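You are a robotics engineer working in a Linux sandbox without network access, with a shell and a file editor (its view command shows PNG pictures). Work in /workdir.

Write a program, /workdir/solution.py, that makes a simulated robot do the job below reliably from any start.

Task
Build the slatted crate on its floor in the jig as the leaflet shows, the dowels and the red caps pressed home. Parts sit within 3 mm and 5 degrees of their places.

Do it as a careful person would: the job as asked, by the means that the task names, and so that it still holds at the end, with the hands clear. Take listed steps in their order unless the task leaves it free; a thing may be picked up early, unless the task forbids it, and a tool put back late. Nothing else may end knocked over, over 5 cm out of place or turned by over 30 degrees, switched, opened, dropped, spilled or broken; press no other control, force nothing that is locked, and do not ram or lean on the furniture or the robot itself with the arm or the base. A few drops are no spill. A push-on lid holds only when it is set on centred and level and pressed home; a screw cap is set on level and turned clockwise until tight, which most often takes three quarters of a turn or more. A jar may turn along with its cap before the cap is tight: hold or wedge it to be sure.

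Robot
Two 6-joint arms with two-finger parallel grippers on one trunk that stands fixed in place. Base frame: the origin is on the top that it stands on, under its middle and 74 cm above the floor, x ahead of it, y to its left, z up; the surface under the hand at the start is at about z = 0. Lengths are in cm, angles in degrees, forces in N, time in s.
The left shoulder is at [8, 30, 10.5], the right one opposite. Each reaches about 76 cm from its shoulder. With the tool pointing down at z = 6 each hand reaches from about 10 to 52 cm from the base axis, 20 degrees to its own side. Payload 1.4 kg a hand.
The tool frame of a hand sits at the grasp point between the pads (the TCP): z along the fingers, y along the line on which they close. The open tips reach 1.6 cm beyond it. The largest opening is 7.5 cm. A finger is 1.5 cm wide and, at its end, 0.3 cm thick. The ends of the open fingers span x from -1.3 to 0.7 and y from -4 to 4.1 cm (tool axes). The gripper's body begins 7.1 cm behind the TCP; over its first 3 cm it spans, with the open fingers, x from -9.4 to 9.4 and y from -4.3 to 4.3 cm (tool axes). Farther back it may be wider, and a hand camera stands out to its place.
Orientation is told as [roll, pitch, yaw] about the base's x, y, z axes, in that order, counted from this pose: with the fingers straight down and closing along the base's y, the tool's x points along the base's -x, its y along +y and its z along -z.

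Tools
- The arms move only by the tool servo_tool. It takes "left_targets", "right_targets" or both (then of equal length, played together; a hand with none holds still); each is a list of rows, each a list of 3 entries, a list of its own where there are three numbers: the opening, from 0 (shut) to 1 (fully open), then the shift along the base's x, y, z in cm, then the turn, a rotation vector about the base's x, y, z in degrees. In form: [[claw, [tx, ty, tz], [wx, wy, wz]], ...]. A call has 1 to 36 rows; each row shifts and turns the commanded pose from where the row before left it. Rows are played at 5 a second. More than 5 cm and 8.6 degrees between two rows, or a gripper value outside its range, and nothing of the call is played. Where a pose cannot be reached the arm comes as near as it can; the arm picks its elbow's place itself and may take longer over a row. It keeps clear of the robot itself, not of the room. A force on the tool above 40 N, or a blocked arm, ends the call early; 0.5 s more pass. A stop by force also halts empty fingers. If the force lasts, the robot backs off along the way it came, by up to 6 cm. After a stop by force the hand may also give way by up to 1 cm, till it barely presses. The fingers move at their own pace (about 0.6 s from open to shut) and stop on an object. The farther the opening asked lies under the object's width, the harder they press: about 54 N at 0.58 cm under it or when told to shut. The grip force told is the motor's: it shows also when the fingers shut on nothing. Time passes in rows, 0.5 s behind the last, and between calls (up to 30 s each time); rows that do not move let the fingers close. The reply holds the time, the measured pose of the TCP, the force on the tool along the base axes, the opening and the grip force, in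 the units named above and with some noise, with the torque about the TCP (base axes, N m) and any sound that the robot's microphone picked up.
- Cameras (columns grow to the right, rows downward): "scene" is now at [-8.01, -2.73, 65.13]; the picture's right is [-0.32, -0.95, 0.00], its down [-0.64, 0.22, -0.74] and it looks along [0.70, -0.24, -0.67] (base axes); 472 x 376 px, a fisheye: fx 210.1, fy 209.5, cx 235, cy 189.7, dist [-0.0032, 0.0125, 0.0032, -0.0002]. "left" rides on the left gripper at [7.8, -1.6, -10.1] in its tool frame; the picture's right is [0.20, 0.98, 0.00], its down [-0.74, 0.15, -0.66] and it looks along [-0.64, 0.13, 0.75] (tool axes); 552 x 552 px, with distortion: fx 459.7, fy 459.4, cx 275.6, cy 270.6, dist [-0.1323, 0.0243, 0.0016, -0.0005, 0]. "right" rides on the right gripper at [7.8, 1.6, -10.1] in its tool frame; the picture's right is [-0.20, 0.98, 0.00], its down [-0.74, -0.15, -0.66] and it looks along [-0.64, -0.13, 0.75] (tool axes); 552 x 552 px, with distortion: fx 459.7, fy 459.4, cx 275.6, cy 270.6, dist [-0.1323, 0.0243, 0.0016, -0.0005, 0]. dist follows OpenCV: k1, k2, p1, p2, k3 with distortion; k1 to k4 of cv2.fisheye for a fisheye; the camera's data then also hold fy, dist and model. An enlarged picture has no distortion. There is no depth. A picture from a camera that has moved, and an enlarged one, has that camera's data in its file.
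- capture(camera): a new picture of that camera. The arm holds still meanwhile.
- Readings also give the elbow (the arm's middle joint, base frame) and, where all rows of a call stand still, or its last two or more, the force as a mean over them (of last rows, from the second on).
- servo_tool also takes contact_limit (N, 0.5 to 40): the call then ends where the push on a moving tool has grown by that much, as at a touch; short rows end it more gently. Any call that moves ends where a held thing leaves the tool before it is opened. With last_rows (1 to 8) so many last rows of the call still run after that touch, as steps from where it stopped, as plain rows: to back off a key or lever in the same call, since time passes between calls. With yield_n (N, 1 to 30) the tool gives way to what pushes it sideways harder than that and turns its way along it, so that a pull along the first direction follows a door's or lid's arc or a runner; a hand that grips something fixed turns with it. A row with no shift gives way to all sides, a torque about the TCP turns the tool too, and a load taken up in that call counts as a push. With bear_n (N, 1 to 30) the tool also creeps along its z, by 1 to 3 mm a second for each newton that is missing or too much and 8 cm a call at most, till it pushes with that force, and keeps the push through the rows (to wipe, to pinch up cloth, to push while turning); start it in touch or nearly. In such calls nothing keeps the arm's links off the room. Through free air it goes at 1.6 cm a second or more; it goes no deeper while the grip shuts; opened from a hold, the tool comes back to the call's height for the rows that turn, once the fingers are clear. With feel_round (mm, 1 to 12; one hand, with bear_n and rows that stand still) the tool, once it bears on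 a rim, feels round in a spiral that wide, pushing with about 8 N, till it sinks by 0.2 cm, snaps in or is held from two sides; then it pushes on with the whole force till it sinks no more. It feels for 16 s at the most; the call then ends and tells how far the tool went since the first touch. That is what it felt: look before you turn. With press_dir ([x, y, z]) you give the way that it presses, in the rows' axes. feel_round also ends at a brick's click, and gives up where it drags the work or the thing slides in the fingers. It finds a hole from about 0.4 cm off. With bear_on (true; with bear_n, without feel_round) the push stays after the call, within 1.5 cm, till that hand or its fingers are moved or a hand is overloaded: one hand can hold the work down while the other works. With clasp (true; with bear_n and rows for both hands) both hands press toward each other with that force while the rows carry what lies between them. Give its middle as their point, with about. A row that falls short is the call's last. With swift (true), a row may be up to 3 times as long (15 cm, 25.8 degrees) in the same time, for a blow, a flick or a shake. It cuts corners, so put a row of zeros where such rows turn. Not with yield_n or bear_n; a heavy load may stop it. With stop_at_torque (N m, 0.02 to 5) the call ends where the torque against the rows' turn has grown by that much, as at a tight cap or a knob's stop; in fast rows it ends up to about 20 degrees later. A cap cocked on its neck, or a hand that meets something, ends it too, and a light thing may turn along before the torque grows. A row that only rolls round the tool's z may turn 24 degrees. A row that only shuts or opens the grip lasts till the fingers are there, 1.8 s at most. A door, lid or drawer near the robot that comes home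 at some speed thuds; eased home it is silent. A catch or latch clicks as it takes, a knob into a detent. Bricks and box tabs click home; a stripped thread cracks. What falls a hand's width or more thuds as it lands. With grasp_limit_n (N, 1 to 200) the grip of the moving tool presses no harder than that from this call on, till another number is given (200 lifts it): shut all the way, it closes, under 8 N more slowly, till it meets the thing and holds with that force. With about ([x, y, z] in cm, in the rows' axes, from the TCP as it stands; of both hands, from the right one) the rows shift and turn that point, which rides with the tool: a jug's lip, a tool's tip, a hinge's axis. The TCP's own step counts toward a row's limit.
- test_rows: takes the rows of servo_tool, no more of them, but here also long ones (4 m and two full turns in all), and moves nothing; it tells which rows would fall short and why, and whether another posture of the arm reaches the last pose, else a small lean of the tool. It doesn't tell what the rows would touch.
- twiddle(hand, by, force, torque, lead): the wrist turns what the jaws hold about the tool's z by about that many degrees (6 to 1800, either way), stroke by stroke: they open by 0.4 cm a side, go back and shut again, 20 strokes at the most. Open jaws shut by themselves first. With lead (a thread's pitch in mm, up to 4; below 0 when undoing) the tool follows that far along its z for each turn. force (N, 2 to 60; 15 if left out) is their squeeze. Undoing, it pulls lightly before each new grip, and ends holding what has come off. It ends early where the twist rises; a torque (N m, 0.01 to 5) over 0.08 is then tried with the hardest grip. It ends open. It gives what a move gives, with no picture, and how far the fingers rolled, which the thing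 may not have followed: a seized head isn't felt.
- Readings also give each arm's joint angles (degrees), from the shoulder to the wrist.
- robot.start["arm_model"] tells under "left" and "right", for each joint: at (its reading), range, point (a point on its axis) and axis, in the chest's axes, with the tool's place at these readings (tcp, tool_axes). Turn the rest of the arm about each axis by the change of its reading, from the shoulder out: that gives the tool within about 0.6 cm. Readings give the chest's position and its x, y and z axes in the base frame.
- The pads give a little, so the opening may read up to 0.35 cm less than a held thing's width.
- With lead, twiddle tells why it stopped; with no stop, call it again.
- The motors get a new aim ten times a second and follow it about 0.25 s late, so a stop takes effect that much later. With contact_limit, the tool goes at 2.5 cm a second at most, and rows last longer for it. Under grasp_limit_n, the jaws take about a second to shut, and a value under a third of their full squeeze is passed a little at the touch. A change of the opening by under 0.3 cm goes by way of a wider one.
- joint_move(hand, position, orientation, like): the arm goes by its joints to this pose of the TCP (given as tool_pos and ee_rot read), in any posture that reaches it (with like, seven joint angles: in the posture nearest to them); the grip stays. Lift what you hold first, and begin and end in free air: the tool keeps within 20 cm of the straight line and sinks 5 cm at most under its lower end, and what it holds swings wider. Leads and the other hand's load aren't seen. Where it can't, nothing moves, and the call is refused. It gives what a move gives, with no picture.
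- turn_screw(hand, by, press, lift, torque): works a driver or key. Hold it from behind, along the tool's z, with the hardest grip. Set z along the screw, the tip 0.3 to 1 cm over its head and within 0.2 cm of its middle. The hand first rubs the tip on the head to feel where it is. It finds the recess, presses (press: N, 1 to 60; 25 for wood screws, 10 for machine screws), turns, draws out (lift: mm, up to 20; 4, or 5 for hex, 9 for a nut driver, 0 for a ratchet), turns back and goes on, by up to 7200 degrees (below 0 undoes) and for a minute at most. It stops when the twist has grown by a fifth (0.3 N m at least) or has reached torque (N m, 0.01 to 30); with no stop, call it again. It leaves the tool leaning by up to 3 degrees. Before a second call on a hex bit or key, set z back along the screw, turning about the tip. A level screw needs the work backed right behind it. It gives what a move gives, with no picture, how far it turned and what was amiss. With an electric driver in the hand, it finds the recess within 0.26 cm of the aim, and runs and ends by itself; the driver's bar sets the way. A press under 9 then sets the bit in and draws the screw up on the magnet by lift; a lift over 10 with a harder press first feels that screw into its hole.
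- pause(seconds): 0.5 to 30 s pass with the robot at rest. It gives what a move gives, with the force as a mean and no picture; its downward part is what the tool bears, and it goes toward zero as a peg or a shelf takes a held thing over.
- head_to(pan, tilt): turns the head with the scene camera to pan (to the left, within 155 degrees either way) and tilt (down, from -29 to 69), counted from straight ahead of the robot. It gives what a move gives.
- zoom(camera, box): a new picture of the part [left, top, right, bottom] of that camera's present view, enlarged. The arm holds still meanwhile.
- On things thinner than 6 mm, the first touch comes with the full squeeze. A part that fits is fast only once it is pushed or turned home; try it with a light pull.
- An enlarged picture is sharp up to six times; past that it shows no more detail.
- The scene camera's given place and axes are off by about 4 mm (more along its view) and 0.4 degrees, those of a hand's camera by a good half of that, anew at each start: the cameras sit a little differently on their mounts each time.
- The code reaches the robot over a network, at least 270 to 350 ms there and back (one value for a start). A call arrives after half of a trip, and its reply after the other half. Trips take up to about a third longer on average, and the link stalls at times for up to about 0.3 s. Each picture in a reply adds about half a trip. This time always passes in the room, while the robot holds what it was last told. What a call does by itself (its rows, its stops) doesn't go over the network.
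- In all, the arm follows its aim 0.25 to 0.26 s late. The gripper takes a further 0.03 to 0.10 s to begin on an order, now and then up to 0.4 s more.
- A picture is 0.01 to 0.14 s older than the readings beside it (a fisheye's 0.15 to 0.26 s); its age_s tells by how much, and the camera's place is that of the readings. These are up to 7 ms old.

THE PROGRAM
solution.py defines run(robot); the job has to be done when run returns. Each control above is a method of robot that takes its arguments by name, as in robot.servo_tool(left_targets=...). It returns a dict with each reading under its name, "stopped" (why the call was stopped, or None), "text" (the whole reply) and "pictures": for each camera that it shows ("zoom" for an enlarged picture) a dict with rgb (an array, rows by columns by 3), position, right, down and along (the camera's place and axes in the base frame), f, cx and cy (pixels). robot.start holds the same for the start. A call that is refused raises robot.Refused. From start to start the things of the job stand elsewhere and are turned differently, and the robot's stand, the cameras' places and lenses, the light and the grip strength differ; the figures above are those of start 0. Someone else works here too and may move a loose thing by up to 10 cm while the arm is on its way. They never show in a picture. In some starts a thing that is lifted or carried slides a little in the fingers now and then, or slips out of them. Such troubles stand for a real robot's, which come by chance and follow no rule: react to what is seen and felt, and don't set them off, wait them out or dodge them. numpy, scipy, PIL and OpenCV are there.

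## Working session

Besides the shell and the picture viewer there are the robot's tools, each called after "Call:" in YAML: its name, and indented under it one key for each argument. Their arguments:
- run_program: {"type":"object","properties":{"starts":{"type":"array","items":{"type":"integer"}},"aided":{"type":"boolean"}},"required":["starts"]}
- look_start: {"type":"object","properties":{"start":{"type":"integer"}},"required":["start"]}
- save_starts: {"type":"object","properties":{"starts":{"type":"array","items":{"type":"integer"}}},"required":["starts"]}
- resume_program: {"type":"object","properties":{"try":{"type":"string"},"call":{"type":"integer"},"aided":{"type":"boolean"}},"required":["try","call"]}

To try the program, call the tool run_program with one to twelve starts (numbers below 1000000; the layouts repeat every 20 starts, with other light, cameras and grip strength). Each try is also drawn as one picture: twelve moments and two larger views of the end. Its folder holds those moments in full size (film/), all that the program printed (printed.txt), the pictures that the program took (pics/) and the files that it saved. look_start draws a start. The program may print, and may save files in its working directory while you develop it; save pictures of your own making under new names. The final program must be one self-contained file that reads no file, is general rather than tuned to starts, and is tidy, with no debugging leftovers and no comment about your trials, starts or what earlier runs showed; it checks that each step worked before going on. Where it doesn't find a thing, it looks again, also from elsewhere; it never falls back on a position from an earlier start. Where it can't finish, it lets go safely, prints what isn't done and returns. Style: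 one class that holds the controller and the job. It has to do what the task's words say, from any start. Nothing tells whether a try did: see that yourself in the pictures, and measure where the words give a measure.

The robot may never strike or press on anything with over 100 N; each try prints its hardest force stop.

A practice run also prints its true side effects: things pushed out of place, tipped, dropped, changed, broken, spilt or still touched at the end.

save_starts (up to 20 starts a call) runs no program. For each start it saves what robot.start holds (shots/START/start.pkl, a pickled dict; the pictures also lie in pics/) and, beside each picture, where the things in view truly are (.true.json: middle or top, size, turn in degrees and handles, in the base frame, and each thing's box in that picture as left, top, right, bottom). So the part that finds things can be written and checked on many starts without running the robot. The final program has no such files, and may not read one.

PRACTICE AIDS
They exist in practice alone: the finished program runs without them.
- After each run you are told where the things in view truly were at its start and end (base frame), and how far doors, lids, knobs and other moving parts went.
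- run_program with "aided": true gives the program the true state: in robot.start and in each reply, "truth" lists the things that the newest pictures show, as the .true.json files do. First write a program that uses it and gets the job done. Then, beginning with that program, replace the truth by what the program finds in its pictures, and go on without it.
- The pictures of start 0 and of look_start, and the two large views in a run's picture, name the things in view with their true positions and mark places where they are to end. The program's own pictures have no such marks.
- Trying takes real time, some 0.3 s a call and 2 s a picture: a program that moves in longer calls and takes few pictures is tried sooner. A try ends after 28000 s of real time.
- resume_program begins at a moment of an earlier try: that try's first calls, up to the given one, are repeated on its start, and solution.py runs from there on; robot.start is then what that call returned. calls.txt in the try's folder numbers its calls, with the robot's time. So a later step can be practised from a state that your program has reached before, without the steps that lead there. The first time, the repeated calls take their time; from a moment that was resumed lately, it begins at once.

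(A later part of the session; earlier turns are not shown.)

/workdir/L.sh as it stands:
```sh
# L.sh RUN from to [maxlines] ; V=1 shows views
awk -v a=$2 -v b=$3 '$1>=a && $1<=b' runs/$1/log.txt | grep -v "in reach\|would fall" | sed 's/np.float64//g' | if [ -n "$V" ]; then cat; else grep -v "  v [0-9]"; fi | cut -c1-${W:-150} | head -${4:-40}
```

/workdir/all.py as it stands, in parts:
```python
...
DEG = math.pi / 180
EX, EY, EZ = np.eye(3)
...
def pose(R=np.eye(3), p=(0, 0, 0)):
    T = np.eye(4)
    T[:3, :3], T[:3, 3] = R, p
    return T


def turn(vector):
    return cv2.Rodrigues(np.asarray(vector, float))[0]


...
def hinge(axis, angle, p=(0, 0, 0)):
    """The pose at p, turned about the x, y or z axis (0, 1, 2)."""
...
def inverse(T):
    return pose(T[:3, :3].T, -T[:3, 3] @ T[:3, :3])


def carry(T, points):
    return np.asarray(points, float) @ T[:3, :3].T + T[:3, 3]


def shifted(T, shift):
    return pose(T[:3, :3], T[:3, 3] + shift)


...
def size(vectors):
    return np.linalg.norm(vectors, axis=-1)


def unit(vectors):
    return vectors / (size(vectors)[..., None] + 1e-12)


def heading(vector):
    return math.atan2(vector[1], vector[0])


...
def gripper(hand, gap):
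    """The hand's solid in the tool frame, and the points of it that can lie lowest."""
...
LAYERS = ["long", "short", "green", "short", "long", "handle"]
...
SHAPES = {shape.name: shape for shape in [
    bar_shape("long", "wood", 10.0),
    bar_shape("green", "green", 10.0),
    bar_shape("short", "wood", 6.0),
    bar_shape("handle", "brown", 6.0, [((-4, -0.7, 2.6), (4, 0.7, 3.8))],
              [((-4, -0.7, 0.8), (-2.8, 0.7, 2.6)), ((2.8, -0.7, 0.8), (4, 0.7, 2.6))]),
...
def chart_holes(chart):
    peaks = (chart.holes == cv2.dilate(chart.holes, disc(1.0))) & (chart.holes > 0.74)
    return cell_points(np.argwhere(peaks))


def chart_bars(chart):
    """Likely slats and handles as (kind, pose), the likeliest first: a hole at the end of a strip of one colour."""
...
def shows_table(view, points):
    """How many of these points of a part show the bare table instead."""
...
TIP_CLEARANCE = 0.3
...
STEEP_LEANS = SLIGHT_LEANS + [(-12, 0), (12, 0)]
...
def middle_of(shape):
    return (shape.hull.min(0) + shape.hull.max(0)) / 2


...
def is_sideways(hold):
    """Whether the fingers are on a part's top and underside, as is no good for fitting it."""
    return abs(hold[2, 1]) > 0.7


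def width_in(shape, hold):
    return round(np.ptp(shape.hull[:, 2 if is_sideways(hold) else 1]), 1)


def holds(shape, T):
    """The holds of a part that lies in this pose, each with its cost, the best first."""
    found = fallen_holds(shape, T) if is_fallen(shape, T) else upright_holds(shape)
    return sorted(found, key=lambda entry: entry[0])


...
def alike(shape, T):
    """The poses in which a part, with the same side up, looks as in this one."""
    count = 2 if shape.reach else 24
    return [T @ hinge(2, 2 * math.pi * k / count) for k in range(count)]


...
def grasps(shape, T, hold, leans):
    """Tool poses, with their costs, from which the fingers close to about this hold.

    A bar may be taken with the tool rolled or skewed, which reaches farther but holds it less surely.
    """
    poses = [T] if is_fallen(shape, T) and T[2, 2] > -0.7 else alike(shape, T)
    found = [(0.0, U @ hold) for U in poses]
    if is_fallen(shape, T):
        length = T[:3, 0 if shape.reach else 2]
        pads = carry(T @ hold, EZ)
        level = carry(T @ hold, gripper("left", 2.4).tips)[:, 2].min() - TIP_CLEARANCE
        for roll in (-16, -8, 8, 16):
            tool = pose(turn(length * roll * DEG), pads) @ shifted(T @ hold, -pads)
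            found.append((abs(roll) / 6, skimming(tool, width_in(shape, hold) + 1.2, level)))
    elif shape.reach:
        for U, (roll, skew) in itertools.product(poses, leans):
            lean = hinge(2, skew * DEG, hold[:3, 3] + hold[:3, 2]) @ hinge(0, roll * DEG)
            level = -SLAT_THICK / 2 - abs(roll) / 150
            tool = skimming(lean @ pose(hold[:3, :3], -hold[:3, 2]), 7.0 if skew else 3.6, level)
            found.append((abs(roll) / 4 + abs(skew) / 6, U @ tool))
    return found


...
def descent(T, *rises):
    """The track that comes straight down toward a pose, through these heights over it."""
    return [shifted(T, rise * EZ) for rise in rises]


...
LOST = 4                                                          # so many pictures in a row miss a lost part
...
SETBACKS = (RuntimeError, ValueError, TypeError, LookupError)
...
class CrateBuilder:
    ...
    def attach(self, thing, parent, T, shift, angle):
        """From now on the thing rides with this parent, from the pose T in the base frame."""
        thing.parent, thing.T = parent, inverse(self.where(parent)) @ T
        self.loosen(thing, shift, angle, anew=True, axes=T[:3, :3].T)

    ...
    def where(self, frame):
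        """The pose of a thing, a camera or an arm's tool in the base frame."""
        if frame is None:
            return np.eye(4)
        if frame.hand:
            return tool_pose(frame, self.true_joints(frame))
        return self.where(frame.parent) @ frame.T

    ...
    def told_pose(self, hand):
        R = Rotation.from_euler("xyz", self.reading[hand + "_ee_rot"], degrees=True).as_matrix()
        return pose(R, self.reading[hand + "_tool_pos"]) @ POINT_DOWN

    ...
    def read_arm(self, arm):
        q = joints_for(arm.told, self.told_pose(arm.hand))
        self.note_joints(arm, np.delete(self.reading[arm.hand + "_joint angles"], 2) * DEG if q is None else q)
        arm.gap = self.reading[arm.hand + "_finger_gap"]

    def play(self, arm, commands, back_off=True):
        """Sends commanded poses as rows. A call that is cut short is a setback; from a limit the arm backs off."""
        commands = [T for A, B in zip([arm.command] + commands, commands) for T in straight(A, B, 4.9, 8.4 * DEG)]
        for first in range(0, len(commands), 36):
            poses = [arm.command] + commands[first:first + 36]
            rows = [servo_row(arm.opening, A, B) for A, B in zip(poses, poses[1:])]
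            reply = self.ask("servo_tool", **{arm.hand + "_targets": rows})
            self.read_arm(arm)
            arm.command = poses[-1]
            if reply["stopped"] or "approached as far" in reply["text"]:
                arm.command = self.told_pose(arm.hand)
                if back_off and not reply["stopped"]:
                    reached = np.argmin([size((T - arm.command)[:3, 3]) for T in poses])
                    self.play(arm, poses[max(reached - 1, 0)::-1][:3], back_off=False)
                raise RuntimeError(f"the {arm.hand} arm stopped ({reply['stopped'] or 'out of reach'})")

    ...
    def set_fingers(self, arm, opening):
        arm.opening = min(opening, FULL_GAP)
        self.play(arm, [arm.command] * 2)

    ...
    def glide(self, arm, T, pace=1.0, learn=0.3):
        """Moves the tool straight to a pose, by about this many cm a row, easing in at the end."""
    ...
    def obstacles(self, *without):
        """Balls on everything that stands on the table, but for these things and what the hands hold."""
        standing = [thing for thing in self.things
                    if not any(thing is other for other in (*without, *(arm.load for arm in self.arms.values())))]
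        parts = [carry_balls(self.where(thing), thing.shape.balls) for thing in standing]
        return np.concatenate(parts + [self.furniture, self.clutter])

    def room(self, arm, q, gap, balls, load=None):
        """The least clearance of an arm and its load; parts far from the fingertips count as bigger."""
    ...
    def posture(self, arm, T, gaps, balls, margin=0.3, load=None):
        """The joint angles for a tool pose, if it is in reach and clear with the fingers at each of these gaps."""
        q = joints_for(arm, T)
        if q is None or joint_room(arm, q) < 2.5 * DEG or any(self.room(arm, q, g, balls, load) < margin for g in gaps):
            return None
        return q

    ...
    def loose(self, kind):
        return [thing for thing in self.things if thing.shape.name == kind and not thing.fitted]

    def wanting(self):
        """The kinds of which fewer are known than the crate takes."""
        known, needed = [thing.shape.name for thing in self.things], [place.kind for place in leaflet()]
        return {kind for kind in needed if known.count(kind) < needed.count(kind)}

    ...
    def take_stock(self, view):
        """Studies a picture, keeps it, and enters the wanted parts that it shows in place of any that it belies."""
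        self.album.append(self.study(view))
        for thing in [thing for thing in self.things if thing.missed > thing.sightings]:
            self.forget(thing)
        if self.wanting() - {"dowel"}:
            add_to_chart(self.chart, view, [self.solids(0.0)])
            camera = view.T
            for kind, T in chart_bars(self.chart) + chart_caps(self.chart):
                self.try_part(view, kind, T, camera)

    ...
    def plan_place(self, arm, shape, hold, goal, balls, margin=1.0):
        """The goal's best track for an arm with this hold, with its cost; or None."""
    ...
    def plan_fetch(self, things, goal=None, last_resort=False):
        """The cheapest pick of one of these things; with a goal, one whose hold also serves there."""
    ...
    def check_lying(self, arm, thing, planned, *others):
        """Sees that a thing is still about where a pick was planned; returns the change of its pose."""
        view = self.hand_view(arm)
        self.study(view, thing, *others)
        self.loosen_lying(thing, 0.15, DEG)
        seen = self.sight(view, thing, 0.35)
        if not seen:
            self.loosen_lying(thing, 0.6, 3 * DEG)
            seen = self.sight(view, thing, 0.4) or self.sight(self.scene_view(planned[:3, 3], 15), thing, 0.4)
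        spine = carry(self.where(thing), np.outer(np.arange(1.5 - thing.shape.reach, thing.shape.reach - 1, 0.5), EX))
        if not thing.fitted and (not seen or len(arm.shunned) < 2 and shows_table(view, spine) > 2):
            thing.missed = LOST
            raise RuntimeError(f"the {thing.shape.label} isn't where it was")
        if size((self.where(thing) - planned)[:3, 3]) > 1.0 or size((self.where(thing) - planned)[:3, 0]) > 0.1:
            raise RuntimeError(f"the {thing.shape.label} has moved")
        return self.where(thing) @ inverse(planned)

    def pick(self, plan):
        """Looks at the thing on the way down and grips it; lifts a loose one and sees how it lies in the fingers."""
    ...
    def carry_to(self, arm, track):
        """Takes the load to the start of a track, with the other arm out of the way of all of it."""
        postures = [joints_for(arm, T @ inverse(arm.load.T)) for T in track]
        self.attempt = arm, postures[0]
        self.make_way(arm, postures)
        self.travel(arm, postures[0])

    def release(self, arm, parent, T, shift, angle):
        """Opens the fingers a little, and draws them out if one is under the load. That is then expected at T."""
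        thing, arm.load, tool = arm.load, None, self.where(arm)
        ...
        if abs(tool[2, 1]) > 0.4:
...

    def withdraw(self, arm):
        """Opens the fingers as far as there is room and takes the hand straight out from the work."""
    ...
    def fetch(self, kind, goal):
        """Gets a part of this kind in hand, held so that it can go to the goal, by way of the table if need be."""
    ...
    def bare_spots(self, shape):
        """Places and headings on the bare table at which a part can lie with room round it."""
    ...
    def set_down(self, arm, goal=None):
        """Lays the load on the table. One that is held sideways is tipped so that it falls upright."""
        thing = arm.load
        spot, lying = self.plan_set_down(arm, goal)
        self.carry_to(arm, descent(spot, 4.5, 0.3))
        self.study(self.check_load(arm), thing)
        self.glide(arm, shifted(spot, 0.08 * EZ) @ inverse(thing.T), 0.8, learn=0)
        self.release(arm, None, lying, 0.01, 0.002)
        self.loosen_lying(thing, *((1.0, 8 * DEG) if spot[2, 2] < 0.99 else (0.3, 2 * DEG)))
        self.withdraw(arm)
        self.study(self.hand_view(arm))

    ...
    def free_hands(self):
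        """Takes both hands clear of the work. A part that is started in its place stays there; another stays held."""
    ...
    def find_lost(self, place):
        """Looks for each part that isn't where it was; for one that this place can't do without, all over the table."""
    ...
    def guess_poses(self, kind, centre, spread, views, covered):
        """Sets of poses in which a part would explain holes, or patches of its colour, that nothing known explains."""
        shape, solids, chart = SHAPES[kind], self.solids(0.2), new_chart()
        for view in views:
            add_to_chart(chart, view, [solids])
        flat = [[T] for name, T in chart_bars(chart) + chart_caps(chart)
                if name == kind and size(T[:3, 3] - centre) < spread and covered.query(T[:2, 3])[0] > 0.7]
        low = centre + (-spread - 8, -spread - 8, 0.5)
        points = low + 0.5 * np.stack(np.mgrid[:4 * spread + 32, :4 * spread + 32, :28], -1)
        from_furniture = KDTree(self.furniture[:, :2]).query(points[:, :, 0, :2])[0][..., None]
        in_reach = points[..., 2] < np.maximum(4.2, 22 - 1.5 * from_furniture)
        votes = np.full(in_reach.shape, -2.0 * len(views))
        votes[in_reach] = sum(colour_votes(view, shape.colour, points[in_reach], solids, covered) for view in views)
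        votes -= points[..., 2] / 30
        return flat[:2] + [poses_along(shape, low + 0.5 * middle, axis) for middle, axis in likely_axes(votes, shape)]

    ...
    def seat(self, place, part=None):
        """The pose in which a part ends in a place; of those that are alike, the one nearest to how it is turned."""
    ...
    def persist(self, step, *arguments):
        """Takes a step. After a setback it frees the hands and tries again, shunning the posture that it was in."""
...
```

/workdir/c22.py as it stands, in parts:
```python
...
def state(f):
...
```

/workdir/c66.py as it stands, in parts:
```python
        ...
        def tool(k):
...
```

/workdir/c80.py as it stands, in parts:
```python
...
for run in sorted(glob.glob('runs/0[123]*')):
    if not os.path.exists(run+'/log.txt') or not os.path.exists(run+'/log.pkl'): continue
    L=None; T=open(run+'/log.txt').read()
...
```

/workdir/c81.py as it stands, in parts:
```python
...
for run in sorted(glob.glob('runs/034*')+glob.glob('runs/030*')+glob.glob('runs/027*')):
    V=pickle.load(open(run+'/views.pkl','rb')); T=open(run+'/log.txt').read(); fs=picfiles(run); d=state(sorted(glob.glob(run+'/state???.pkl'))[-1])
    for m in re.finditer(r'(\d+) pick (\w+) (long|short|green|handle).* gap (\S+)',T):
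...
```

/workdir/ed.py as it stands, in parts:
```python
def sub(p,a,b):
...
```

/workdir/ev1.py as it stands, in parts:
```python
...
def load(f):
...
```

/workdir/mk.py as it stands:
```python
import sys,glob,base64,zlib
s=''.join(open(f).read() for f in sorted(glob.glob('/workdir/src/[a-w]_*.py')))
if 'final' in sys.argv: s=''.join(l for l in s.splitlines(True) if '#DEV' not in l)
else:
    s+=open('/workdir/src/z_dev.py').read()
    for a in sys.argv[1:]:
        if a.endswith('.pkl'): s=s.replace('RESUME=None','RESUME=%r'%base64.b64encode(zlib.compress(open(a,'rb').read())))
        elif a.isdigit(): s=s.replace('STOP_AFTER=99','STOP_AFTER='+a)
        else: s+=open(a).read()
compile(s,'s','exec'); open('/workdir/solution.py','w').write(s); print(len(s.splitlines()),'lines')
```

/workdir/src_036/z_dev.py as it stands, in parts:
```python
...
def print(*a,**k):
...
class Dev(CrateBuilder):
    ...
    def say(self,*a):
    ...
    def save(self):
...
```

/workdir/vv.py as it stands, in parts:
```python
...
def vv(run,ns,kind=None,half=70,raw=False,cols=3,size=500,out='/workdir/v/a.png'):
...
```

```bash
cd /workdir; grep -n "def tidied" -A10 src/d_map.py | cut -d- -f2-; grep -n '"handle"' src/b_parts.py; grep -n "HANDLE" src/b_parts.py | head -4; cat > c83.py <<'E'
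from c22 import *
np.set_printoptions(precision=2,suppress=True,linewidth=200)
d=state('runs/036_start810/state868.pkl'); h=d.loose('handle')[0]; print(h.T,carry(h.T,h.shape.hull)[:,2].min()); arm=d.arms['right']; O=d.obstacles(h); A=d.obstacles()
for c,H in holds(h.shape,h.T)[:3]:
    for cc,T in grasps(h.shape,h.T,H,STEEP_LEANS):
        q=d.posture(arm,T,[],None)
        if q is not None: print(round(c,1),round(cc,1),width_in(h.shape,H),np.array([d.room(arm,q,4.6,O),d.room(arm,q,5.8,A),d.room(arm,q,6.6,A)]))
print(d.plan_fetch([h]))
E
python c83.py 2>&1 | cut -c1-150 | head -30
```

```text
289:def tidied(shape, T):
    """Of the poses in which a part looks the same, the most upright one; flat on the table if it is nearly so."""
    if T[2, 2] < 0 and shape.name not in ("handle", "cap"):
        T = turned_over(shape, T)
    if not shape.reach:
        T = T @ hinge(2, heading(T[2, :2]))
    up = max((*T[:3, :3].T, *-T[:3, :3].T), key=lambda axis: axis[2])
    flat = pose(turn(np.cross(up, EZ)) @ T[:3, :3], T[:3, 3])
    flat = shifted(flat, -carry(flat, shape.hull)[:, 2].min() * EZ)
    return flat if np.abs(carry(flat - T, shape.hull)).max() < 0.35 else T

15:LAYERS = ["long", "short", "green", "short", "long", "handle"]
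86:    bar_shape("handle", "brown", 6.0, [((-4, -0.7, 2.6), (4, 0.7, 3.8))],
[[  0.02  -0.16  -0.99  10.19]
 [ -1.     0.    -0.02 -63.18]
 [  0.     0.99  -0.16   1.15]
 [  0.     0.     0.     1.  ]] -0.19323888358541041
3.0 0.0 4.6 [-0.21 -0.31 -0.37]
3.0 2.7 4.6 [ 0.04 -0.03 -0.08]
3.0 1.3 4.6 [-0.01 -0.03 -0.04]
3.0 1.3 4.6 [ 0.15 -0.03 -0.15]
3.0 2.7 4.6 [ 0.23 -0.03 -0.2 ]
3.0 0.0 4.6 [-0.21 -0.31 -0.37]
3.0 2.7 4.6 [ 0.04 -0.03 -0.08]
3.0 1.3 4.6 [-0.01 -0.03 -0.04]
3.0 1.3 4.6 [ 0.15 -0.03 -0.15]
3.0 2.7 4.6 [ 0.23 -0.03 -0.2 ]
None
```

```bash
cd /workdir; python - <<'E'
from ed import *
sub('e_','''        level = carry(T @ hold, gripper("left", 2.4).tips)[:, 2].min() - TIP_CLEARANCE
''','''        level = max(carry(T @ hold, gripper("left", 2.4).tips)[:, 2].min() - TIP_CLEARANCE, -0.2)
''')
sub('n_','''        self.release(arm, None, lying, 0.01, 0.002)
''','''        if is_sideways(inverse(thing.T)):
            pivot = min(carry(spot, thing.shape.hull), key=lambda corner: corner[2])
            swing = pose(turn(unit(np.cross(spot[:3, 2], EZ)) * 12 * DEG), pivot)
            with suppress(RuntimeError):
                self.glide(arm, swing @ shifted(self.where(arm), -pivot), 0.6, learn=0)
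        self.release(arm, None, lying, 0.01, 0.002)
''')
E
python c83.py 2>&1 | cut -c1-60 | sed -n 5,16p; cat > c84.py <<'E'
from c22 import *
import re
np.set_printoptions(precision=1,suppress=True,linewidth=200)
for run in sorted(glob.glob('runs/0[23]*')):
    if not os.path.exists(run+'/log.txt') or not os.path.exists(run+'/log.pkl'): continue
    L=None; T=open(run+'/log.txt').read()
    for m in re.finditer(r'(\d+) set_down (\w+)',T):
        n,h=int(m[1]),m[2]; L=L or {e[0]:e for e in pickle.load(open(run+'/log.pkl','rb'))}
        S=[k for k in range(n,n+25) if k in L and L[k][1]=='servo_tool' and h+'_targets' in L[k][2] and L[k][2][h+'_targets'][0][0]>0][:1]
        if not S or h+'_ee_rot' not in L[S[0]-1][3]: continue
        k=S[0]; r=L[k-1][3]
        if abs(r[h+'_ee_rot'][0])>20 and r.get('truth'):
            f=lambda k:[(t['name'],t['centre'],t.get('tilt')) for t in [min(L[k][3]['truth'],key=lambda t:size(np.subtract(t['centre'],r[h+'_tool_pos'])))]][0]
            print(run[5:],k,r[h+'_ee_rot'],r[h+'_joint angles'][4:],f(k-1),f(k)[1:],f(k+2)[1:])
E
python c84.py
```

```text
3.0 0.0 4.6 [-0.21 -0.31 -0.37]
3.0 2.7 4.6 [0.37 0.3  0.25]
3.0 1.3 4.6 [0.31 0.3  0.29]
3.0 1.3 4.6 [0.48 0.3  0.18]
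3.0 2.7 4.6 [0.56 0.08 0.13]
3.0 0.0 4.6 [-0.21 -0.31 -0.37]
3.0 2.7 4.6 [0.37 0.3  0.25]
3.0 1.3 4.6 [0.31 0.3  0.29]
3.0 1.3 4.6 [0.48 0.3  0.18]
3.0 2.7 4.6 [0.56 0.07 0.13]
namespace(cost=np.float64(4.387894129134512), arm=namespace(
       [  0.,   1.,   0., -30.],
029_start501 12 [-54.5, -3.1, 46.1] [74.2, 39.1, -32.5] ('long drilled slat', [30.0, 54.2, 1.7], 146) ([30.1, 54.1, 1.3], 147) ([29.5, 54.8, 0.8], 180)
034_start714 901 [51.8, 5.6, -15.7] [-14.9, 56.5, 66.0] ('short drilled slat', [24.0, 0.3, 1.6], 40) ([24.0, 0.2, 1.3], 38) ([24.0, -0.3, 0.8], 0)
036_start810 846 [-64.8, -22.3, -54.4] [17.4, 155.5, 4.4] ('crate handle', [11.9, -62.9, 3.1], 33) ([8.8, -62.9, 1.1], 99) ([8.8, -62.9, 1.1], 99)
```

```bash
cd /workdir; W=150 sh L.sh 036_start810 498 545 16; python - <<'E'
from vv import *
V=pickle.load(open('runs/036_start816/views.pkl','rb')); L={e[0]:e for e in pickle.load(open('runs/036_start816/log.pkl','rb'))}
np.set_printoptions(precision=0,suppress=True)
for n,k,c,F in V:
    if n<160:
        p=list(L[n][3]['pictures'].values())[0]; T=pose(np.array([p['right'],p['down'],p['along']]).T,p['position'])
        o=[(np.round((T@f[1])[:2,3]).tolist(),round(float(f[3].astype(float).mean()),2),len(f[3]),int(f[4])) for f in F if f[0]=='short' and (T@f[1])[0,3]<22]
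        if o or n>78: print(n,c[0],(T[:3,3]-T[:3,2]*T[2,3]/T[2,2])[:2] if n>78 else '',*o,end='; ')
V=pickle.load(open('runs/036_start810/views.pkl','rb')); print([(v[0],v[2][0]) for v in V if 500<v[0]<530])
E
```

```text
503   home [(0.67), (0.72), (0.76)] [-0.4  0.5 -0.2] [-0.3  0.6 -0.1]
503 fit [('green', [2, 3], 3.2)] === t 889.0 real 1096
503 pick right green [44.6 10.   0.8] cost 2.8 gap 4.4 at [-0.4 -0.   1.3] pitch/roll [25. -0.] q [ 44.  61.  38.  62.  73. -37.]
508 SETBACK the green slat isn't where it was @ fit deliver fetch pick check_lying
508 fit [('green', [2, 3], 3.2)] === t 906.8 real 1110
509 locate green [44.6 10.   0.8]
514   located green 66.26052601917138 [41.5 18.7  0.8] [-0.2 -1.   0. ] [0. 0. 1.] -0.04924925309222772
514 pick left green [41.5 18.7  0.8] cost 7.9 gap 4.4 at [-8.6  0.   1.2] pitch/roll [35.1  0. ] q [  -4.   35.   87.   71.   57. -110.]
518 SETBACK the green slat isn't where it was @ fit deliver fetch pick check_lying
518 fit [('green', [2, 3], 3.2)] === t 941.4 real 1138
519 locate green [41.5 18.8  0.8]
524   located green 64.13190653341934 [41.5 18.7  0.8] [-0.2 -1.  -0. ] [ 0. -0.  1.] -0.026858054625748196
524 pick left green [41.5 18.7  0.8] cost 8.7 gap 4.4 at [-8.4  0.   1.3] pitch/roll [24.9  0.1] q [   0.   31.   91.   65.   66. -103.]
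526 SETBACK the green slat isn't where it was @ fit deliver fetch pick check_lying
526 fit [('green', [2, 3], 3.2)] === t 966.9 real 1161
527 locate green [41.5 18.6  0.8]
16 s  ([8.0, 14.0], 0.87, 61, 1); 39 s  ([8.0, 14.0], 0.87, 61, 1); 65 r  ([8.0, 15.0], 0.74, 80, 1); 77 r  ([9.0, 15.0], 0.77, 87, 1); 80 s [39.  6.]; 84 l [12. 47.]; 85 l [12. 47.]; 87 l [21. 48.]; 89 l [22. 36.] ([9.0, 13.0], 0.78, 15, 1); 91 l [14. 47.]; 93 l [44. 45.]; 95 l [37. 48.]; 97 l [36. 32.]; 99 l [40. 68.]; 103 r [-14.   3.] ([8.0, 15.0], 0.67, 56, 1); 107 l [68. 56.]; 109 l [54. 51.]; 111 l [12. 47.]; 114 l [ 4. 16.] ([9.0, 17.0], 0.82, 120, 1); 119 r [26. 20.] ([8.0, 16.0], 0.85, 37, 1); 123 l [15. 69.]; 125 l [48. 30.]; 127 l [54. 66.]; 130 l [25. 13.]; 132 l [54. 13.]; 134 l [54. 67.]; 136 l [63. 22.]; 138 l [66. 39.]; 140 l [42. 71.]; 144 r [11. 37.]; 148 l [43. -1.]; 152 r [17. 13.] ([8.0, 15.0], 0.87, 70, 1); 156 l [ 7. 64.]; 158 l [ 1. 48.] ([16.0, 46.0], 0.84, 64, 1); [(501, 's'), (502, 'l'), (503, 'r'), (507, 'r'), (508, 's'), (509, 's'), (512, 's'), (514, 'l'), (516, 'l'), (518, 'l'), (519, 's'), (522, 's'), (524, 'l'), (526, 'l'), (527, 's')]
```

```bash
cd /workdir; python - <<'E'
from vv import *
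ims=[]
for r,n in (('036_start810',518),('036_start810',526),('036_start816',84),('036_start816',91),('036_start816',111),('036_start816',39)):
    vv(r,[n],size=380,cols=1); ims.append(np.array(Image.open('v/a.png').convert('RGB')))
Image.fromarray(np.vstack([np.hstack(ims[:3]),np.hstack(ims[3:])])).save('v/a.png')
E
```

```text
(no output)
```

View /workdir/v/a.png

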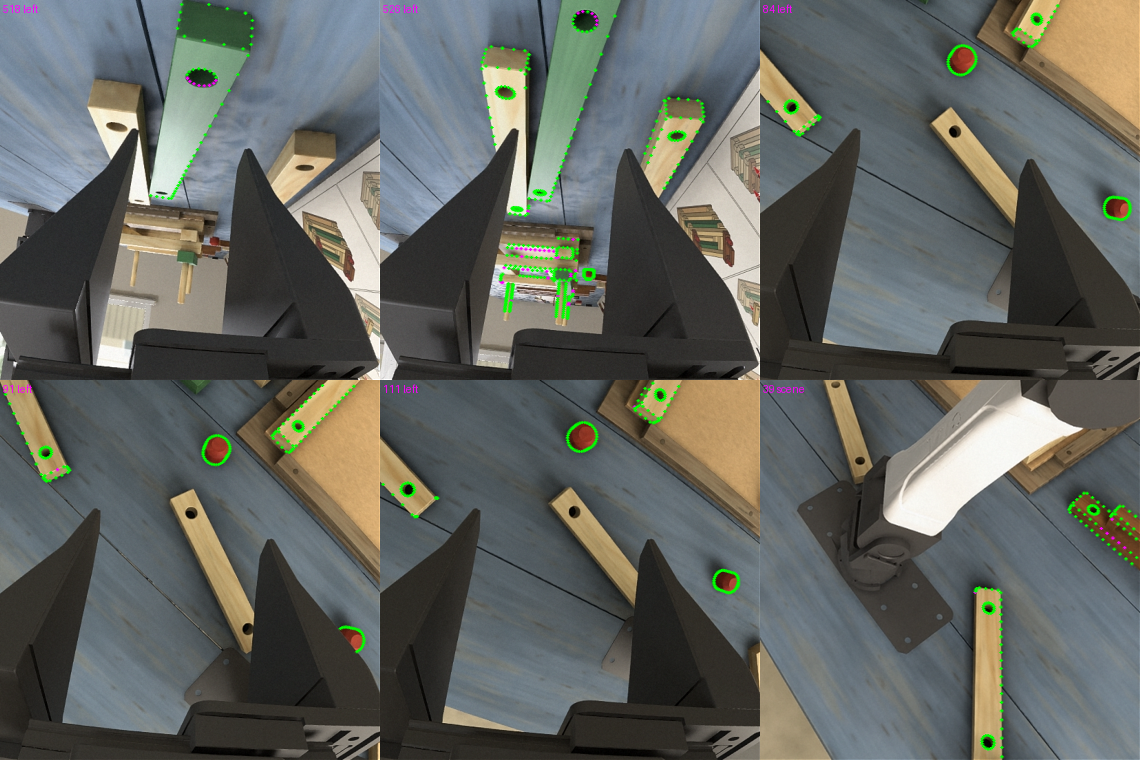

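```bash
cd /workdir; sed -n '/^def new_chart/,/^def chart_floor/p' src/d_map.py | grep -v '^$' | sed -n '1,200p' | awk '/^def add_rods/{skip=1} /^def /{if($0!~/add_rods/)skip=0} !skip'; sed -n '/^def chart_bars/,/^def chart_caps/p' src/d_map.py
```

```text
def new_chart():
    grid = np.zeros(np.round((CHART_HIGH - CHART_LOW) / CELL).astype(int), np.float32)
    unseen = np.dstack([grid + np.nan] * 3)
    return Record(tint=unseen, barest=unseen.copy(), holes=grid, rods=grid.copy())
def cell_points(cells, height=0.0):
    return np.concatenate([CHART_LOW + CELL * cells, np.full(cells.shape[:-1] + (1,), height)], -1)
def read_chart(layer, points):
    cells = np.clip(np.round((points[..., :2] - CHART_LOW) / CELL).astype(int), 0, np.array(layer.shape[:2]) - 1)
    return layer[cells[..., 0], cells[..., 1]]
def disc(radius):
    return cv2.getStructuringElement(cv2.MORPH_ELLIPSE, (2 * round(radius / CELL) + 1,) * 2)
def hole_score(grey):
    """How well a slat's hole, dark in a lighter face, fits at each cell."""
    grey = cv2.GaussianBlur(np.log(grey + 8), (0, 0), 0.7)
    gx, gy = cv2.Sobel(grey, -1, 1, 0) / 8, cv2.Sobel(grey, -1, 0, 1) / 8
    norm = np.hypot(gx, gy) + 0.035
    y, x = np.mgrid[-6:7, -6:7].astype(np.float32)
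    radius = np.hypot(x, y) + 1e-6
    ring = np.exp(-0.5 * ((radius - 0.5 / CELL) / 0.6) ** 2)
    ring /= ring.sum() * radius
    return cv2.filter2D(gx / norm, -1, ring * x) + cv2.filter2D(gy / norm, -1, ring * y)
def rod_score(view, feet):
    """How well a dowel that stands in the rack fits at each of these places."""
    across = unit(np.cross(feet - view.T[:3, 3], EZ)) * 0.85
    score, left = np.zeros(len(feet)), np.arange(len(feet))
    for height in (12.5, 10.7, 8.9, 7.1, 5.3):
        if not len(left):
            return score * 0
        points = feet[left] + height * EZ
        uv = project(view, np.array([points, points + across[left], points - across[left], feet[left] + 14.2 * EZ]))
        inside = in_frame(view, uv).all(0)
        left, uv = left[inside], np.round(uv[:, inside]).astype(int)
        tones = tones_of(view)[uv[..., 1], uv[..., 0]]
        worth = edge_worth(size(tones[1:] - tones[0]) / 2, tones[0, :, 0]).min(0)
        wooden = has_colour(tint_off_table(view, view.rgb[uv[0, :, 1], uv[0, :, 0]]), "wood")
        score[left] += worth / 5
        left = left[wooden & (worth > 0.15)]
    left = left[~hidden(view.screen, view.T[:3, 3], feet[left] + 13.5 * EZ)]
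    return score * np.isin(np.arange(len(feet)), left)
def add_to_chart(chart, view, screen=()):
    """Enters what a picture shows, leaving out what the robot or the screen hides."""
    eye = view.T[:3, 3]
    coarse = np.stack(np.mgrid[:len(chart.holes):4, :len(chart.holes[0]):4], -1)
    points = cell_points(coarse + 1.5, SLAT_THICK)
    shown = in_frame(view, project(view, points), 6) & (unit(eye - points)[..., 2] > 0.45)
    shown[shown] = ~hidden(np.concatenate([view.screen, *screen]), eye, points[shown], 0.4)
    if not shown.any():
        return
    (a, b), (c, d) = coarse[shown].min(0), coarse[shown].max(0) + 4
    cells = np.stack(np.mgrid[a:c, b:d], -1)
    shown = shown.repeat(4, 0).repeat(4, 1)[a:c, b:d]
    rgb = sample(view.rgb, project(view, cell_points(cells, SLAT_THICK))).astype(np.float32)
    tints = tint_off_table(view, cv2.GaussianBlur(rgb, (0, 0), 1.0))
    barer = shown & ~(size(chart.barest[a:c, b:d, :2]) < size(tints[..., :2]))
    glare = has_colour(tints, "table") & (tints[..., 2] > 0.2) & has_colour(chart.tint[a:c, b:d], "wood")
    chart.tint[a:c, b:d][shown & ~glare], chart.barest[a:c, b:d][barer] = tints[shown & ~glare], tints[barer]
    chart.holes[a:c, b:d] = np.maximum(chart.holes[a:c, b:d], hole_score(rgb.mean(2)) * shown)
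def chart_holes(chart):
    peaks = (chart.holes == cv2.dilate(chart.holes, disc(1.0))) & (chart.holes > 0.74)
    return cell_points(np.argwhere(peaks))
def chart_bars(chart):
    """Likely slats and handles as (kind, pose), the likeliest first: a hole at the end of a strip of one colour."""
    rays, roundness, found = circle(240), cv2.dilate(chart.holes, disc(0.3)), []
    for hole, kind in itertools.product(chart_holes(chart), ("green", "long", "handle", "short")):
        shape = SHAPES[kind]
        strip = lattice((1, -0.6, 0), (2 * shape.reach - 1, 0.6, 0), 0.6)
        points = hole + rays[:, None] * strip[:, :1] + np.cross(EZ, rays)[:, None] * strip[:, 1:2]
        share = has_colour(read_chart(chart.tint, points), shape.colour).mean(1)
        far_hole = np.clip(read_chart(roundness, hole + 2 * shape.reach * rays) - 0.55, 0, 1)
        k = (ndimage.gaussian_filter1d(share, 2, mode="wrap") + far_hole).argmax()
        score = share[k] + far_hole[k] + read_chart(chart.holes, hole)
        if score > 1.75 and share[k] > 0.6 and (kind != "short" or far_hole[k] > 0.15):
            centre = hole + shape.reach * rays[k] + SLAT_THICK / 2 * EZ
            found.append((score, kind, hinge(2, heading(rays[k]), centre)))
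    return [entry[1:] for entry in sorted(found, key=lambda entry: -entry[0])]
def chart_floor(chart):
def chart_bars(chart):
    """Likely slats and handles as (kind, pose), the likeliest first: a hole at the end of a strip of one colour."""
    rays, roundness, found = circle(240), cv2.dilate(chart.holes, disc(0.3)), []
    for hole, kind in itertools.product(chart_holes(chart), ("green", "long", "handle", "short")):
        shape = SHAPES[kind]
        strip = lattice((1, -0.6, 0), (2 * shape.reach - 1, 0.6, 0), 0.6)
        points = hole + rays[:, None] * strip[:, :1] + np.cross(EZ, rays)[:, None] * strip[:, 1:2]
        share = has_colour(read_chart(chart.tint, points), shape.colour).mean(1)
        far_hole = np.clip(read_chart(roundness, hole + 2 * shape.reach * rays) - 0.55, 0, 1)
        k = (ndimage.gaussian_filter1d(share, 2, mode="wrap") + far_hole).argmax()
        score = share[k] + far_hole[k] + read_chart(chart.holes, hole)
        if score > 1.75 and share[k] > 0.6 and (kind != "short" or far_hole[k] > 0.15):
            centre = hole + shape.reach * rays[k] + SLAT_THICK / 2 * EZ
            found.append((score, kind, hinge(2, heading(rays[k]), centre)))
    return [entry[1:] for entry in sorted(found, key=lambda entry: -entry[0])]


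def chart_floor(chart):
    """The floor's pose: four holes at the corners of a board."""
    holes = chart_holes(chart)
    for a, b in itertools.permutations(holes, 2):
        if abs(size(b - a) - 20.4) < 0.8:
            T = hinge(2, heading(b - a) - math.pi / 2, (a + b) / 2) @ pose(p=(6.1, 0, 0))
            miss = size(carry(T, 1.02 * SOCKETS)[:, None] - holes).min(1)
            board = read_chart(chart.tint, carry(T, lattice((-5, -7, 0), (5, 7, 0), 1.0)))
            if miss.max() < 0.9 and has_colour(board, "table").mean() < 0.2:
                return shifted(T, FLOOR_TOP * EZ)
    return None


def blobs(mask, thinnest):
    """The points of each patch of a mask, without its parts that are thinner than this."""
    mask = cv2.morphologyEx(mask.astype(np.uint8), cv2.MORPH_OPEN, disc(thinnest / 2))
    labels = ndimage.label(mask)[0]
    return [cell_points(np.argwhere(labels[box] == k + 1) + [box[0].start, box[1].start])
            for k, box in enumerate(ndimage.find_objects(labels))]


def chart_caps(chart):
```

```bash
cd /workdir; python - <<'E'
from ed import *
sub('d_','def chart_bars(chart):\n    """Likely slats and handles as (kind, pose), the likeliest first: a hole at the end of a strip of one colour."""','def chart_bars(chart, kinds):\n    """Likely bars of these kinds as (kind, pose), the likeliest first: a hole at the end of a strip of one colour."""')
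sub('d_','itertools.product(chart_holes(chart), ("green", "long", "handle", "short")):','itertools.product(chart_holes(chart), sorted(kinds & set(LAYERS))):')
sub('d_','(kind != "short" or far_hole[k] > 0.15):','(kind != "short" or "long" not in kinds or far_hole[k] > 0.15):')
sub('m_','chart_bars(self.chart) +','chart_bars(self.chart, self.wanting()) +')
sub('o_','chart_bars(chart) +','chart_bars(chart, {kind}) +')
sub('n_','''        if not thing.fitted and (not seen or len(arm.shunned) < 2 and shows_table(view, spine) > 2):
''','''        hollow = seen and len(seen.marks) < 60 and len(arm.shunned) < 2 and shows_table(view, spine) > 2
        if not thing.fitted and (hollow or not seen):
''')
E
python - <<'E'
import pickle
for r,ns in (('034_start703',[341]),('036_start810',[518,526]),('036_start816',[528,529,530]),('036_start800',[296,297,298]),('036_start803',[80,81,82])):
    for v in pickle.load(open(f'/workdir/runs/{r}/views.pkl','rb')):
        if v[0] in ns and v[3]: f=v[3][-1]; print(r,v[0],v[2],f[0],len(f[3]),round(float(f[3].astype(float).mean()),2),f[4])
E
W=170 sh L.sh 036_start811 1100 1215 20 | grep -v "press\|line_up\|settled\|feed\|v load"; W=170 sh L.sh 036_start815 860 890 8
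```

```text
034_start703 341 left long 25 0.59 True
036_start810 518 left green 57 0.62 True
036_start810 526 left green 57 0.73 True
036_start816 529 left green 42 0.38 False
036_start800 297 left long 56 0.28 False
036_start800 298 scene long 103 0.41 False
036_start803 82 scene long 98 0.17 False
1112 insert right
1122   entered 1 [ 1.5  0.8 -3.9]
1125    ! ['heard: snap']
1129   upright [-0.4  0.1]
1135   home [None, (0.67), None] [ 0.2  0.  -0.6] [ 0.3  0.  -0.5]
1135 fit [('cap', [2], 9.6)] === t 1748.2 real 2457
1149    slow plan_fetch 5
1149 pick left cap [7.5 8.  0. ] cost 0.6 gap 4.4 at [-0.1  0.2  2.1] pitch/roll [10. -0.] q [ 85.  -8. 135.  44.  94.  25.]
1150 SETBACK the robot's own body is in the way @ fit deliver fetch pick
1150 fit [('cap', [2], 9.6)] === t 1748.2 real 2462
1165    slow plan_fetch 4
1165 pick left cap [7.5 8.  0. ] cost 0.7 gap 4.4 at [-0.1  0.1  2.1] pitch/roll [10. -0.] q [ 84.  -8. 135.  45.  96.  39.]
861     v load [(0.55), (0.67)]
861   entered 0 [ 0.4 -0.2 -4. ]
861   entered 2 [  1.    0.2 -10.9]
863   let down 0.3 [0.7 0.1 0.3] [4.4, 2.8, 1.7]
869   home [(0.55), (0.63), (0.45)] [ 0.3 -0.5 -0.3] [ 0.4  0.4 -0.1]
869 fit [('handle', [1, 3], 8.0)] === t 1508.3 real 1969
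869 drag right [ 51.9 -60.5   2.9] [ 45.  -61.9   2.9] [-32.4  39.9  84.4  12.   91.3   0.4]
876 fit [('handle', [1, 3], 8.0)] === t 1531.3 real 1986
```

```bash
cd /workdir; sed -i 's/len(seen.marks) < 60/len(seen.marks) < 45/' src/n_*.py; cat > e12.py <<'E'
def exp(self):
    def goal_of(place):
        shape, depth = SHAPES[place.kind], place.mouth - place.level
        return [(0,descent(T, depth + 1.2, max(depth - 2, 0.15))) for T in alike(shape, self.seat(place))]
    def tip(kind,angle,drop):
        arm=self.pick(self.plan_fetch(self.loose(kind))); thing=arm.load; H=inverse(thing.T); B=self.obstacles()
        S=self.bare_spots(SHAPES['long']); S=[S[k] for k in self.chance.permutation(len(S))]
        for c,spot in S:
            if c>0 or spot[0,3]<18: continue
            P=[spot@hinge(2,s)@hinge(0,a*DEG)@hinge(2,-heading(H[:3,0])) for s in (0,math.pi) for a in (angle,-angle)]
            P=[shifted(T,(drop-carry(T,thing.shape.hull)[:,2].min())*EZ-carry(T,middle_of(thing.shape))*[1,1,0]+spot[:3,3]) for T in P]
            pl=self.plan_place(arm,thing.shape,H,[(0,descent(T,4,0)) for T in P],B)
            if pl: break
        self.carry_to(arm,pl[1]); self.glide(arm,pl[1][1]@H); T=self.where(thing); arm.load=None; self.attach(thing,None,T,0,0); thing.missed=LOST
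        self.set_fingers(arm,4); tool=self.where(arm); self.glide(arm,shifted(tool,-5*tool[:3,2])); self.withdraw(arm)
    def get(place):
        self.find_lost(place); arm=self.fetch(place.kind,goal_of(place)); self.say('X got',place.kind); self.set_down(arm)
    self.persist(self.rake_out)
    for kind,angle,drop in (('handle',58,2.2),('cap',62,2.5),('short',66,2.5),('cap',75,5),('dowel',50,1)):
        place=next(p for p in self.todo if p.kind==kind)
        try:
            self.say('X tip',kind); self.persist(tip,kind,angle,drop); self.say('X tipped',kind)
            if kind=='dowel': self.persist(self.fit,place); self.say('X fitted')
            else: self.persist(get,place)
        except SETBACKS as e: self.say('X FAILED',kind,e); self.free_hands()
    raise KeyboardInterrupt
Dev.assemble=exp
E
python mk.py e12.py
```

```text
2928 lines
```

Call:
run_program:
  starts: [810,816,801,817]
  aided: true

```text
start 810: the program ran to its end; ended at 547 s after 271 calls; force stops 0; side effects: cr cap0 is still touched; picture: runs/037_start810/film.png
truly, at the start (base frame, cm): long drilled slat middle [22.3, 10.0, 0.8], turned -90.0 degrees; long drilled slat middle [13.3, -5.2, 0.8], turned 92.0 degrees; short drilled slat middle [27.7, -46.2, 0.8], turned -60.0 degrees; short drilled slat middle [56.9, -62.7, 0.8], turned 168.0 degrees; green slat middle [28.1, 8.8, 0.8], turned -85.0 degrees; green slat middle [44.5, 10.1, 0.8], turned -96.0 degrees; short drilled slat middle [12.9, -46.3, 0.8], turned -119.0 degrees; short drilled slat middle [37.1, -45.7, 0.8], turned -89.0 degrees; long drilled slat middle [49.8, 10.0, 0.8], turned -90.0 degrees; long drilled slat middle [37.5, 13.6, 0.8], turned -98.0 degrees; crate handle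 middle [57.3, -31.6, 2.3], turned -131.0 degrees; crate handle middle [54.4, -50.5, 2.3], turned -23.0 degrees; corner dowel middle [23.8, -61.0, 6.8], turned -90.0 degrees; corner dowel middle [33.8, -61.0, 6.8], turned -90.0 degrees; corner dowel middle [38.8, -61.0, 6.8], turned -90.0 degrees; dowel cap middle [20.8, -12.9, 1.1], turned -84.0 degrees
truly, at the end (base frame, cm): long drilled slat middle [22.3, 10.0, 0.8], turned -90.0 degrees; long drilled slat middle [13.3, -5.2, 0.8], turned 92.0 degrees; short drilled slat middle [55.4, -39.1, 0.8], turned -97.0 degrees; short drilled slat middle [56.9, -62.7, 0.8], turned 168.0 degrees; green slat middle [28.1, 8.8, 0.8], turned -85.0 degrees; green slat middle [44.5, 10.1, 0.8], turned -96.0 degrees; short drilled slat middle [8.9, -65.9, 0.8], turned -90.0 degrees; short drilled slat middle [37.1, -45.7, 0.8], turned -89.0 degrees; long drilled slat middle [49.8, 10.0, 0.8], turned -90.0 degrees; long drilled slat middle [37.5, 13.6, 0.8], turned -98.0 degrees; crate handle middle [15.0, -62.9, 2.3], turned 90.0 degrees; crate handle middle [39.0, 36.1, 2.3], turned -2.0 degrees; corner dowel middle [23.8, -61.0, 6.8], turned -90.0 degrees; corner dowel middle [28.8, -61.0, 6.8], turned -90.0 degrees; corner dowel middle [33.8, -61.0, 6.8], turned -90.0 degrees; corner dowel middle [38.8, -61.0, 6.8], turned -90.0 degrees
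FAIL AttributeError("'NoneType' object has no attribute 'arm'") calls 271 pics 96 real 567 cpu 29 left 20

start 816: the program ran to its end; ended at 743 s after 318 calls; force stops 0; side effects: none; picture: runs/037_start816/film.png
truly, at the start (base frame, cm): long drilled slat middle [13.7, 74.3, 0.8], turned 70.0 degrees; long drilled slat middle [39.8, 69.7, 0.8], turned -88.0 degrees; short drilled slat middle [13.7, 45.8, 0.8], turned -110.0 degrees; short drilled slat middle [46.1, 9.3, 0.8], turned -89.0 degrees; green slat middle [26.5, 71.8, 0.8], turned -89.0 degrees; green slat middle [44.3, 70.0, 0.8], turned -90.0 degrees; short drilled slat middle [8.0, 14.1, 0.8], turned 48.0 degrees; short drilled slat middle [39.6, 13.7, 0.8], turned -109.0 degrees; long drilled slat middle [33.0, 67.7, 0.8], turned -91.0 degrees; crate handle middle [29.4, 14.2, 2.3], turned -85.0 degrees; crate handle middle [65.1, 17.6, 2.3], turned -90.0 degrees; corner dowel middle [23.8, -1.0, 6.8], turned -90.0 degrees; corner dowel middle [28.8, -1.0, 6.8], turned -90.0 degrees; corner dowel middle [33.8, -1.0, 6.8], turned -90.0 degrees; dowel cap middle [22.2, 54.1, 1.1], turned -20.0 degrees; dowel cap middle [50.8, 50.9, 1.1], turned 177.0 degrees
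truly, at the end (base frame, cm): long drilled slat middle [13.7, 74.3, 0.8], turned 70.0 degrees; long drilled slat middle [39.8, 69.7, 0.8], turned -88.0 degrees; short drilled slat middle [13.7, 45.8, 0.8], turned -110.0 degrees; short drilled slat middle [52.4, 17.3, 0.8], turned 71.0 degrees; green slat middle [26.5, 71.8, 0.8], turned -89.0 degrees; green slat middle [44.3, 70.0, 0.8], turned -90.0 degrees; short drilled slat middle [8.0, 14.1, 0.8], turned 48.0 degrees; short drilled slat middle [35.9, 11.9, 0.8], turned -22.0 degrees; long drilled slat middle [50.5, 65.7, 0.8], turned -91.0 degrees; long drilled slat middle [33.0, 67.7, 0.8], turned -91.0 degrees; crate handle middle [15.0, -2.9, 2.3], turned -90.0 degrees; corner dowel middle [41.4, 50.1, 7.4], turned 0.0 degrees; corner dowel middle [33.8, -1.0, 6.8], turned -90.0 degrees; corner dowel middle [38.8, -1.0, 6.8], turned -90.0 degrees; dowel cap middle [38.8, 17.8, 1.1], turned 161.0 degrees; dowel cap middle [18.3, 30.9, 1.1], turned 134.0 degrees
FAIL KeyboardInterrupt() calls 318 pics 122 real 801 cpu 50 left 20

start 801: the program ran to its end; ended at 228 s after 119 calls; force stops 0; side effects: cr slat5a is still touched; picture: runs/037_start801/film.png
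truly, at the start (base frame, cm): long drilled slat middle [13.0, 50.6, 0.8], turned -134.0 degrees; long drilled slat middle [38.3, 40.0, 0.8], turned -91.0 degrees; short drilled slat middle [9.2, -6.5, 0.8], turned 85.0 degrees; short drilled slat middle [55.6, 1.6, 0.8], turned 92.0 degrees; green slat middle [28.4, 40.1, 0.8], turned -86.0 degrees; green slat middle [45.2, 42.0, 0.8], turned -88.0 degrees; short drilled slat middle [48.8, -7.5, 0.8], turned 74.0 degrees; short drilled slat middle [24.3, -16.8, 0.8], turned -130.0 degrees; long drilled slat middle [50.4, 41.9, 0.8], turned -90.0 degrees; long drilled slat middle [33.3, 40.0, 0.8], turned -90.0 degrees; crate handle middle [38.8, -16.1, 2.3], turned 70.0 degrees; crate handle middle [58.6, -31.1, 2.3], turned 14.0 degrees; corner dowel middle [23.8, -31.0, 6.8], turned -90.0 degrees; corner dowel middle [28.8, -30.9, 6.8], turned -90.0 degrees; corner dowel middle [33.9, -31.0, 6.8], turned -85.0 degrees; corner dowel middle [38.8, -31.0, 6.8], turned -90.0 degrees
truly, at the end (base frame, cm): long drilled slat middle [24.1, 57.0, 0.8], turned -157.0 degrees; long drilled slat middle [38.3, 40.0, 0.8], turned -91.0 degrees; short drilled slat middle [9.2, -6.5, 0.8], turned 85.0 degrees; short drilled slat middle [55.6, 1.6, 0.8], turned 92.0 degrees; green slat middle [28.4, 40.1, 0.8], turned -86.0 degrees; green slat middle [45.2, 42.0, 0.8], turned -88.0 degrees; short drilled slat middle [48.8, -7.5, 0.8], turned 74.0 degrees; short drilled slat middle [24.3, -16.8, 0.8], turned -130.0 degrees; long drilled slat middle [50.4, 41.9, 0.8], turned -90.0 degrees; long drilled slat middle [33.3, 40.0, 0.8], turned -90.0 degrees; crate handle middle [38.7, -16.2, 8.8], turned 70.0 degrees; crate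 handle middle [58.6, -31.1, 2.3], turned 14.0 degrees; corner dowel middle [23.8, -31.0, 6.8], turned -90.0 degrees; corner dowel middle [28.8, -30.9, 6.8], turned -90.0 degrees; corner dowel middle [33.9, -31.0, 6.8], turned -85.0 degrees; corner dowel middle [38.8, -31.0, 6.8], turned -90.0 degrees
FAIL UnboundLocalError("cannot access local variable 'pl' where it is not associated with a value") calls 119 pics 58 real 249 cpu 16 left 20

start 817: the program ran to its end; ended at 1201 s after 776 calls; force stops 0; side effects: none; picture: runs/037_start817/film.png
truly, at the start (base frame, cm): long drilled slat middle [11.5, 58.0, 0.8], turned 17.0 degrees; long drilled slat middle [39.2, 60.0, 0.8], turned -95.0 degrees; short drilled slat middle [35.3, 0.9, 0.8], turned -72.0 degrees; short drilled slat middle [44.7, 3.3, 0.8], turned 86.0 degrees; green slat middle [28.1, 63.3, 0.8], turned -87.0 degrees; green slat middle [44.3, 60.0, 0.8], turned -90.0 degrees; short drilled slat middle [18.4, 7.0, 0.8], turned -66.0 degrees; short drilled slat middle [57.9, 0.5, 0.8], turned 116.0 degrees; long drilled slat middle [33.1, 59.7, 0.8], turned -91.0 degrees; crate handle middle [4.7, 13.6, 2.3], turned 122.0 degrees; crate handle middle [57.5, 21.1, 2.3], turned -141.0 degrees; corner dowel middle [23.8, -11.0, 6.8], turned -90.0 degrees; corner dowel middle [28.8, -11.0, 6.8], turned -90.0 degrees; corner dowel middle [33.8, -11.0, 6.8], turned -90.0 degrees; corner dowel middle [38.8, -11.0, 6.8], turned -90.0 degrees; dowel cap middle [14.0, 21.3, 1.1], turned -60.0 degrees
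truly, at the end (base frame, cm): long drilled slat middle [11.5, 58.0, 0.8], turned 17.0 degrees; long drilled slat middle [39.2, 60.0, 0.8], turned -95.0 degrees; short drilled slat middle [16.7, 0.4, 0.8], turned -36.0 degrees; short drilled slat middle [44.7, 3.3, 0.8], turned 86.0 degrees; green slat middle [28.1, 63.3, 0.8], turned -87.0 degrees; green slat middle [44.3, 60.0, 0.8], turned -90.0 degrees; short drilled slat middle [11.9, -2.7, 1.8], turned -90.0 degrees; short drilled slat middle [57.9, 0.5, 0.8], turned 116.0 degrees; long drilled slat middle [48.7, 68.3, 0.8], turned -89.0 degrees; long drilled slat middle [33.1, 59.7, 0.8], turned -91.0 degrees; crate handle middle [4.0, 15.0, 2.3], turned 128.0 degrees; crate handle middle [57.5, 21.1, 2.3], turned -141.0 degrees; corner dowel middle [41.3, 39.9, 7.4], turned -17.0 degrees; corner dowel middle [28.8, -11.0, 6.8], turned -90.0 degrees; corner dowel middle [33.8, -11.0, 6.8], turned -90.0 degrees; dowel cap middle [14.0, 21.3, 1.1], turned -60.0 degrees
FAIL KeyboardInterrupt() calls 776 pics 200 real 1252 cpu 99 left 20
```

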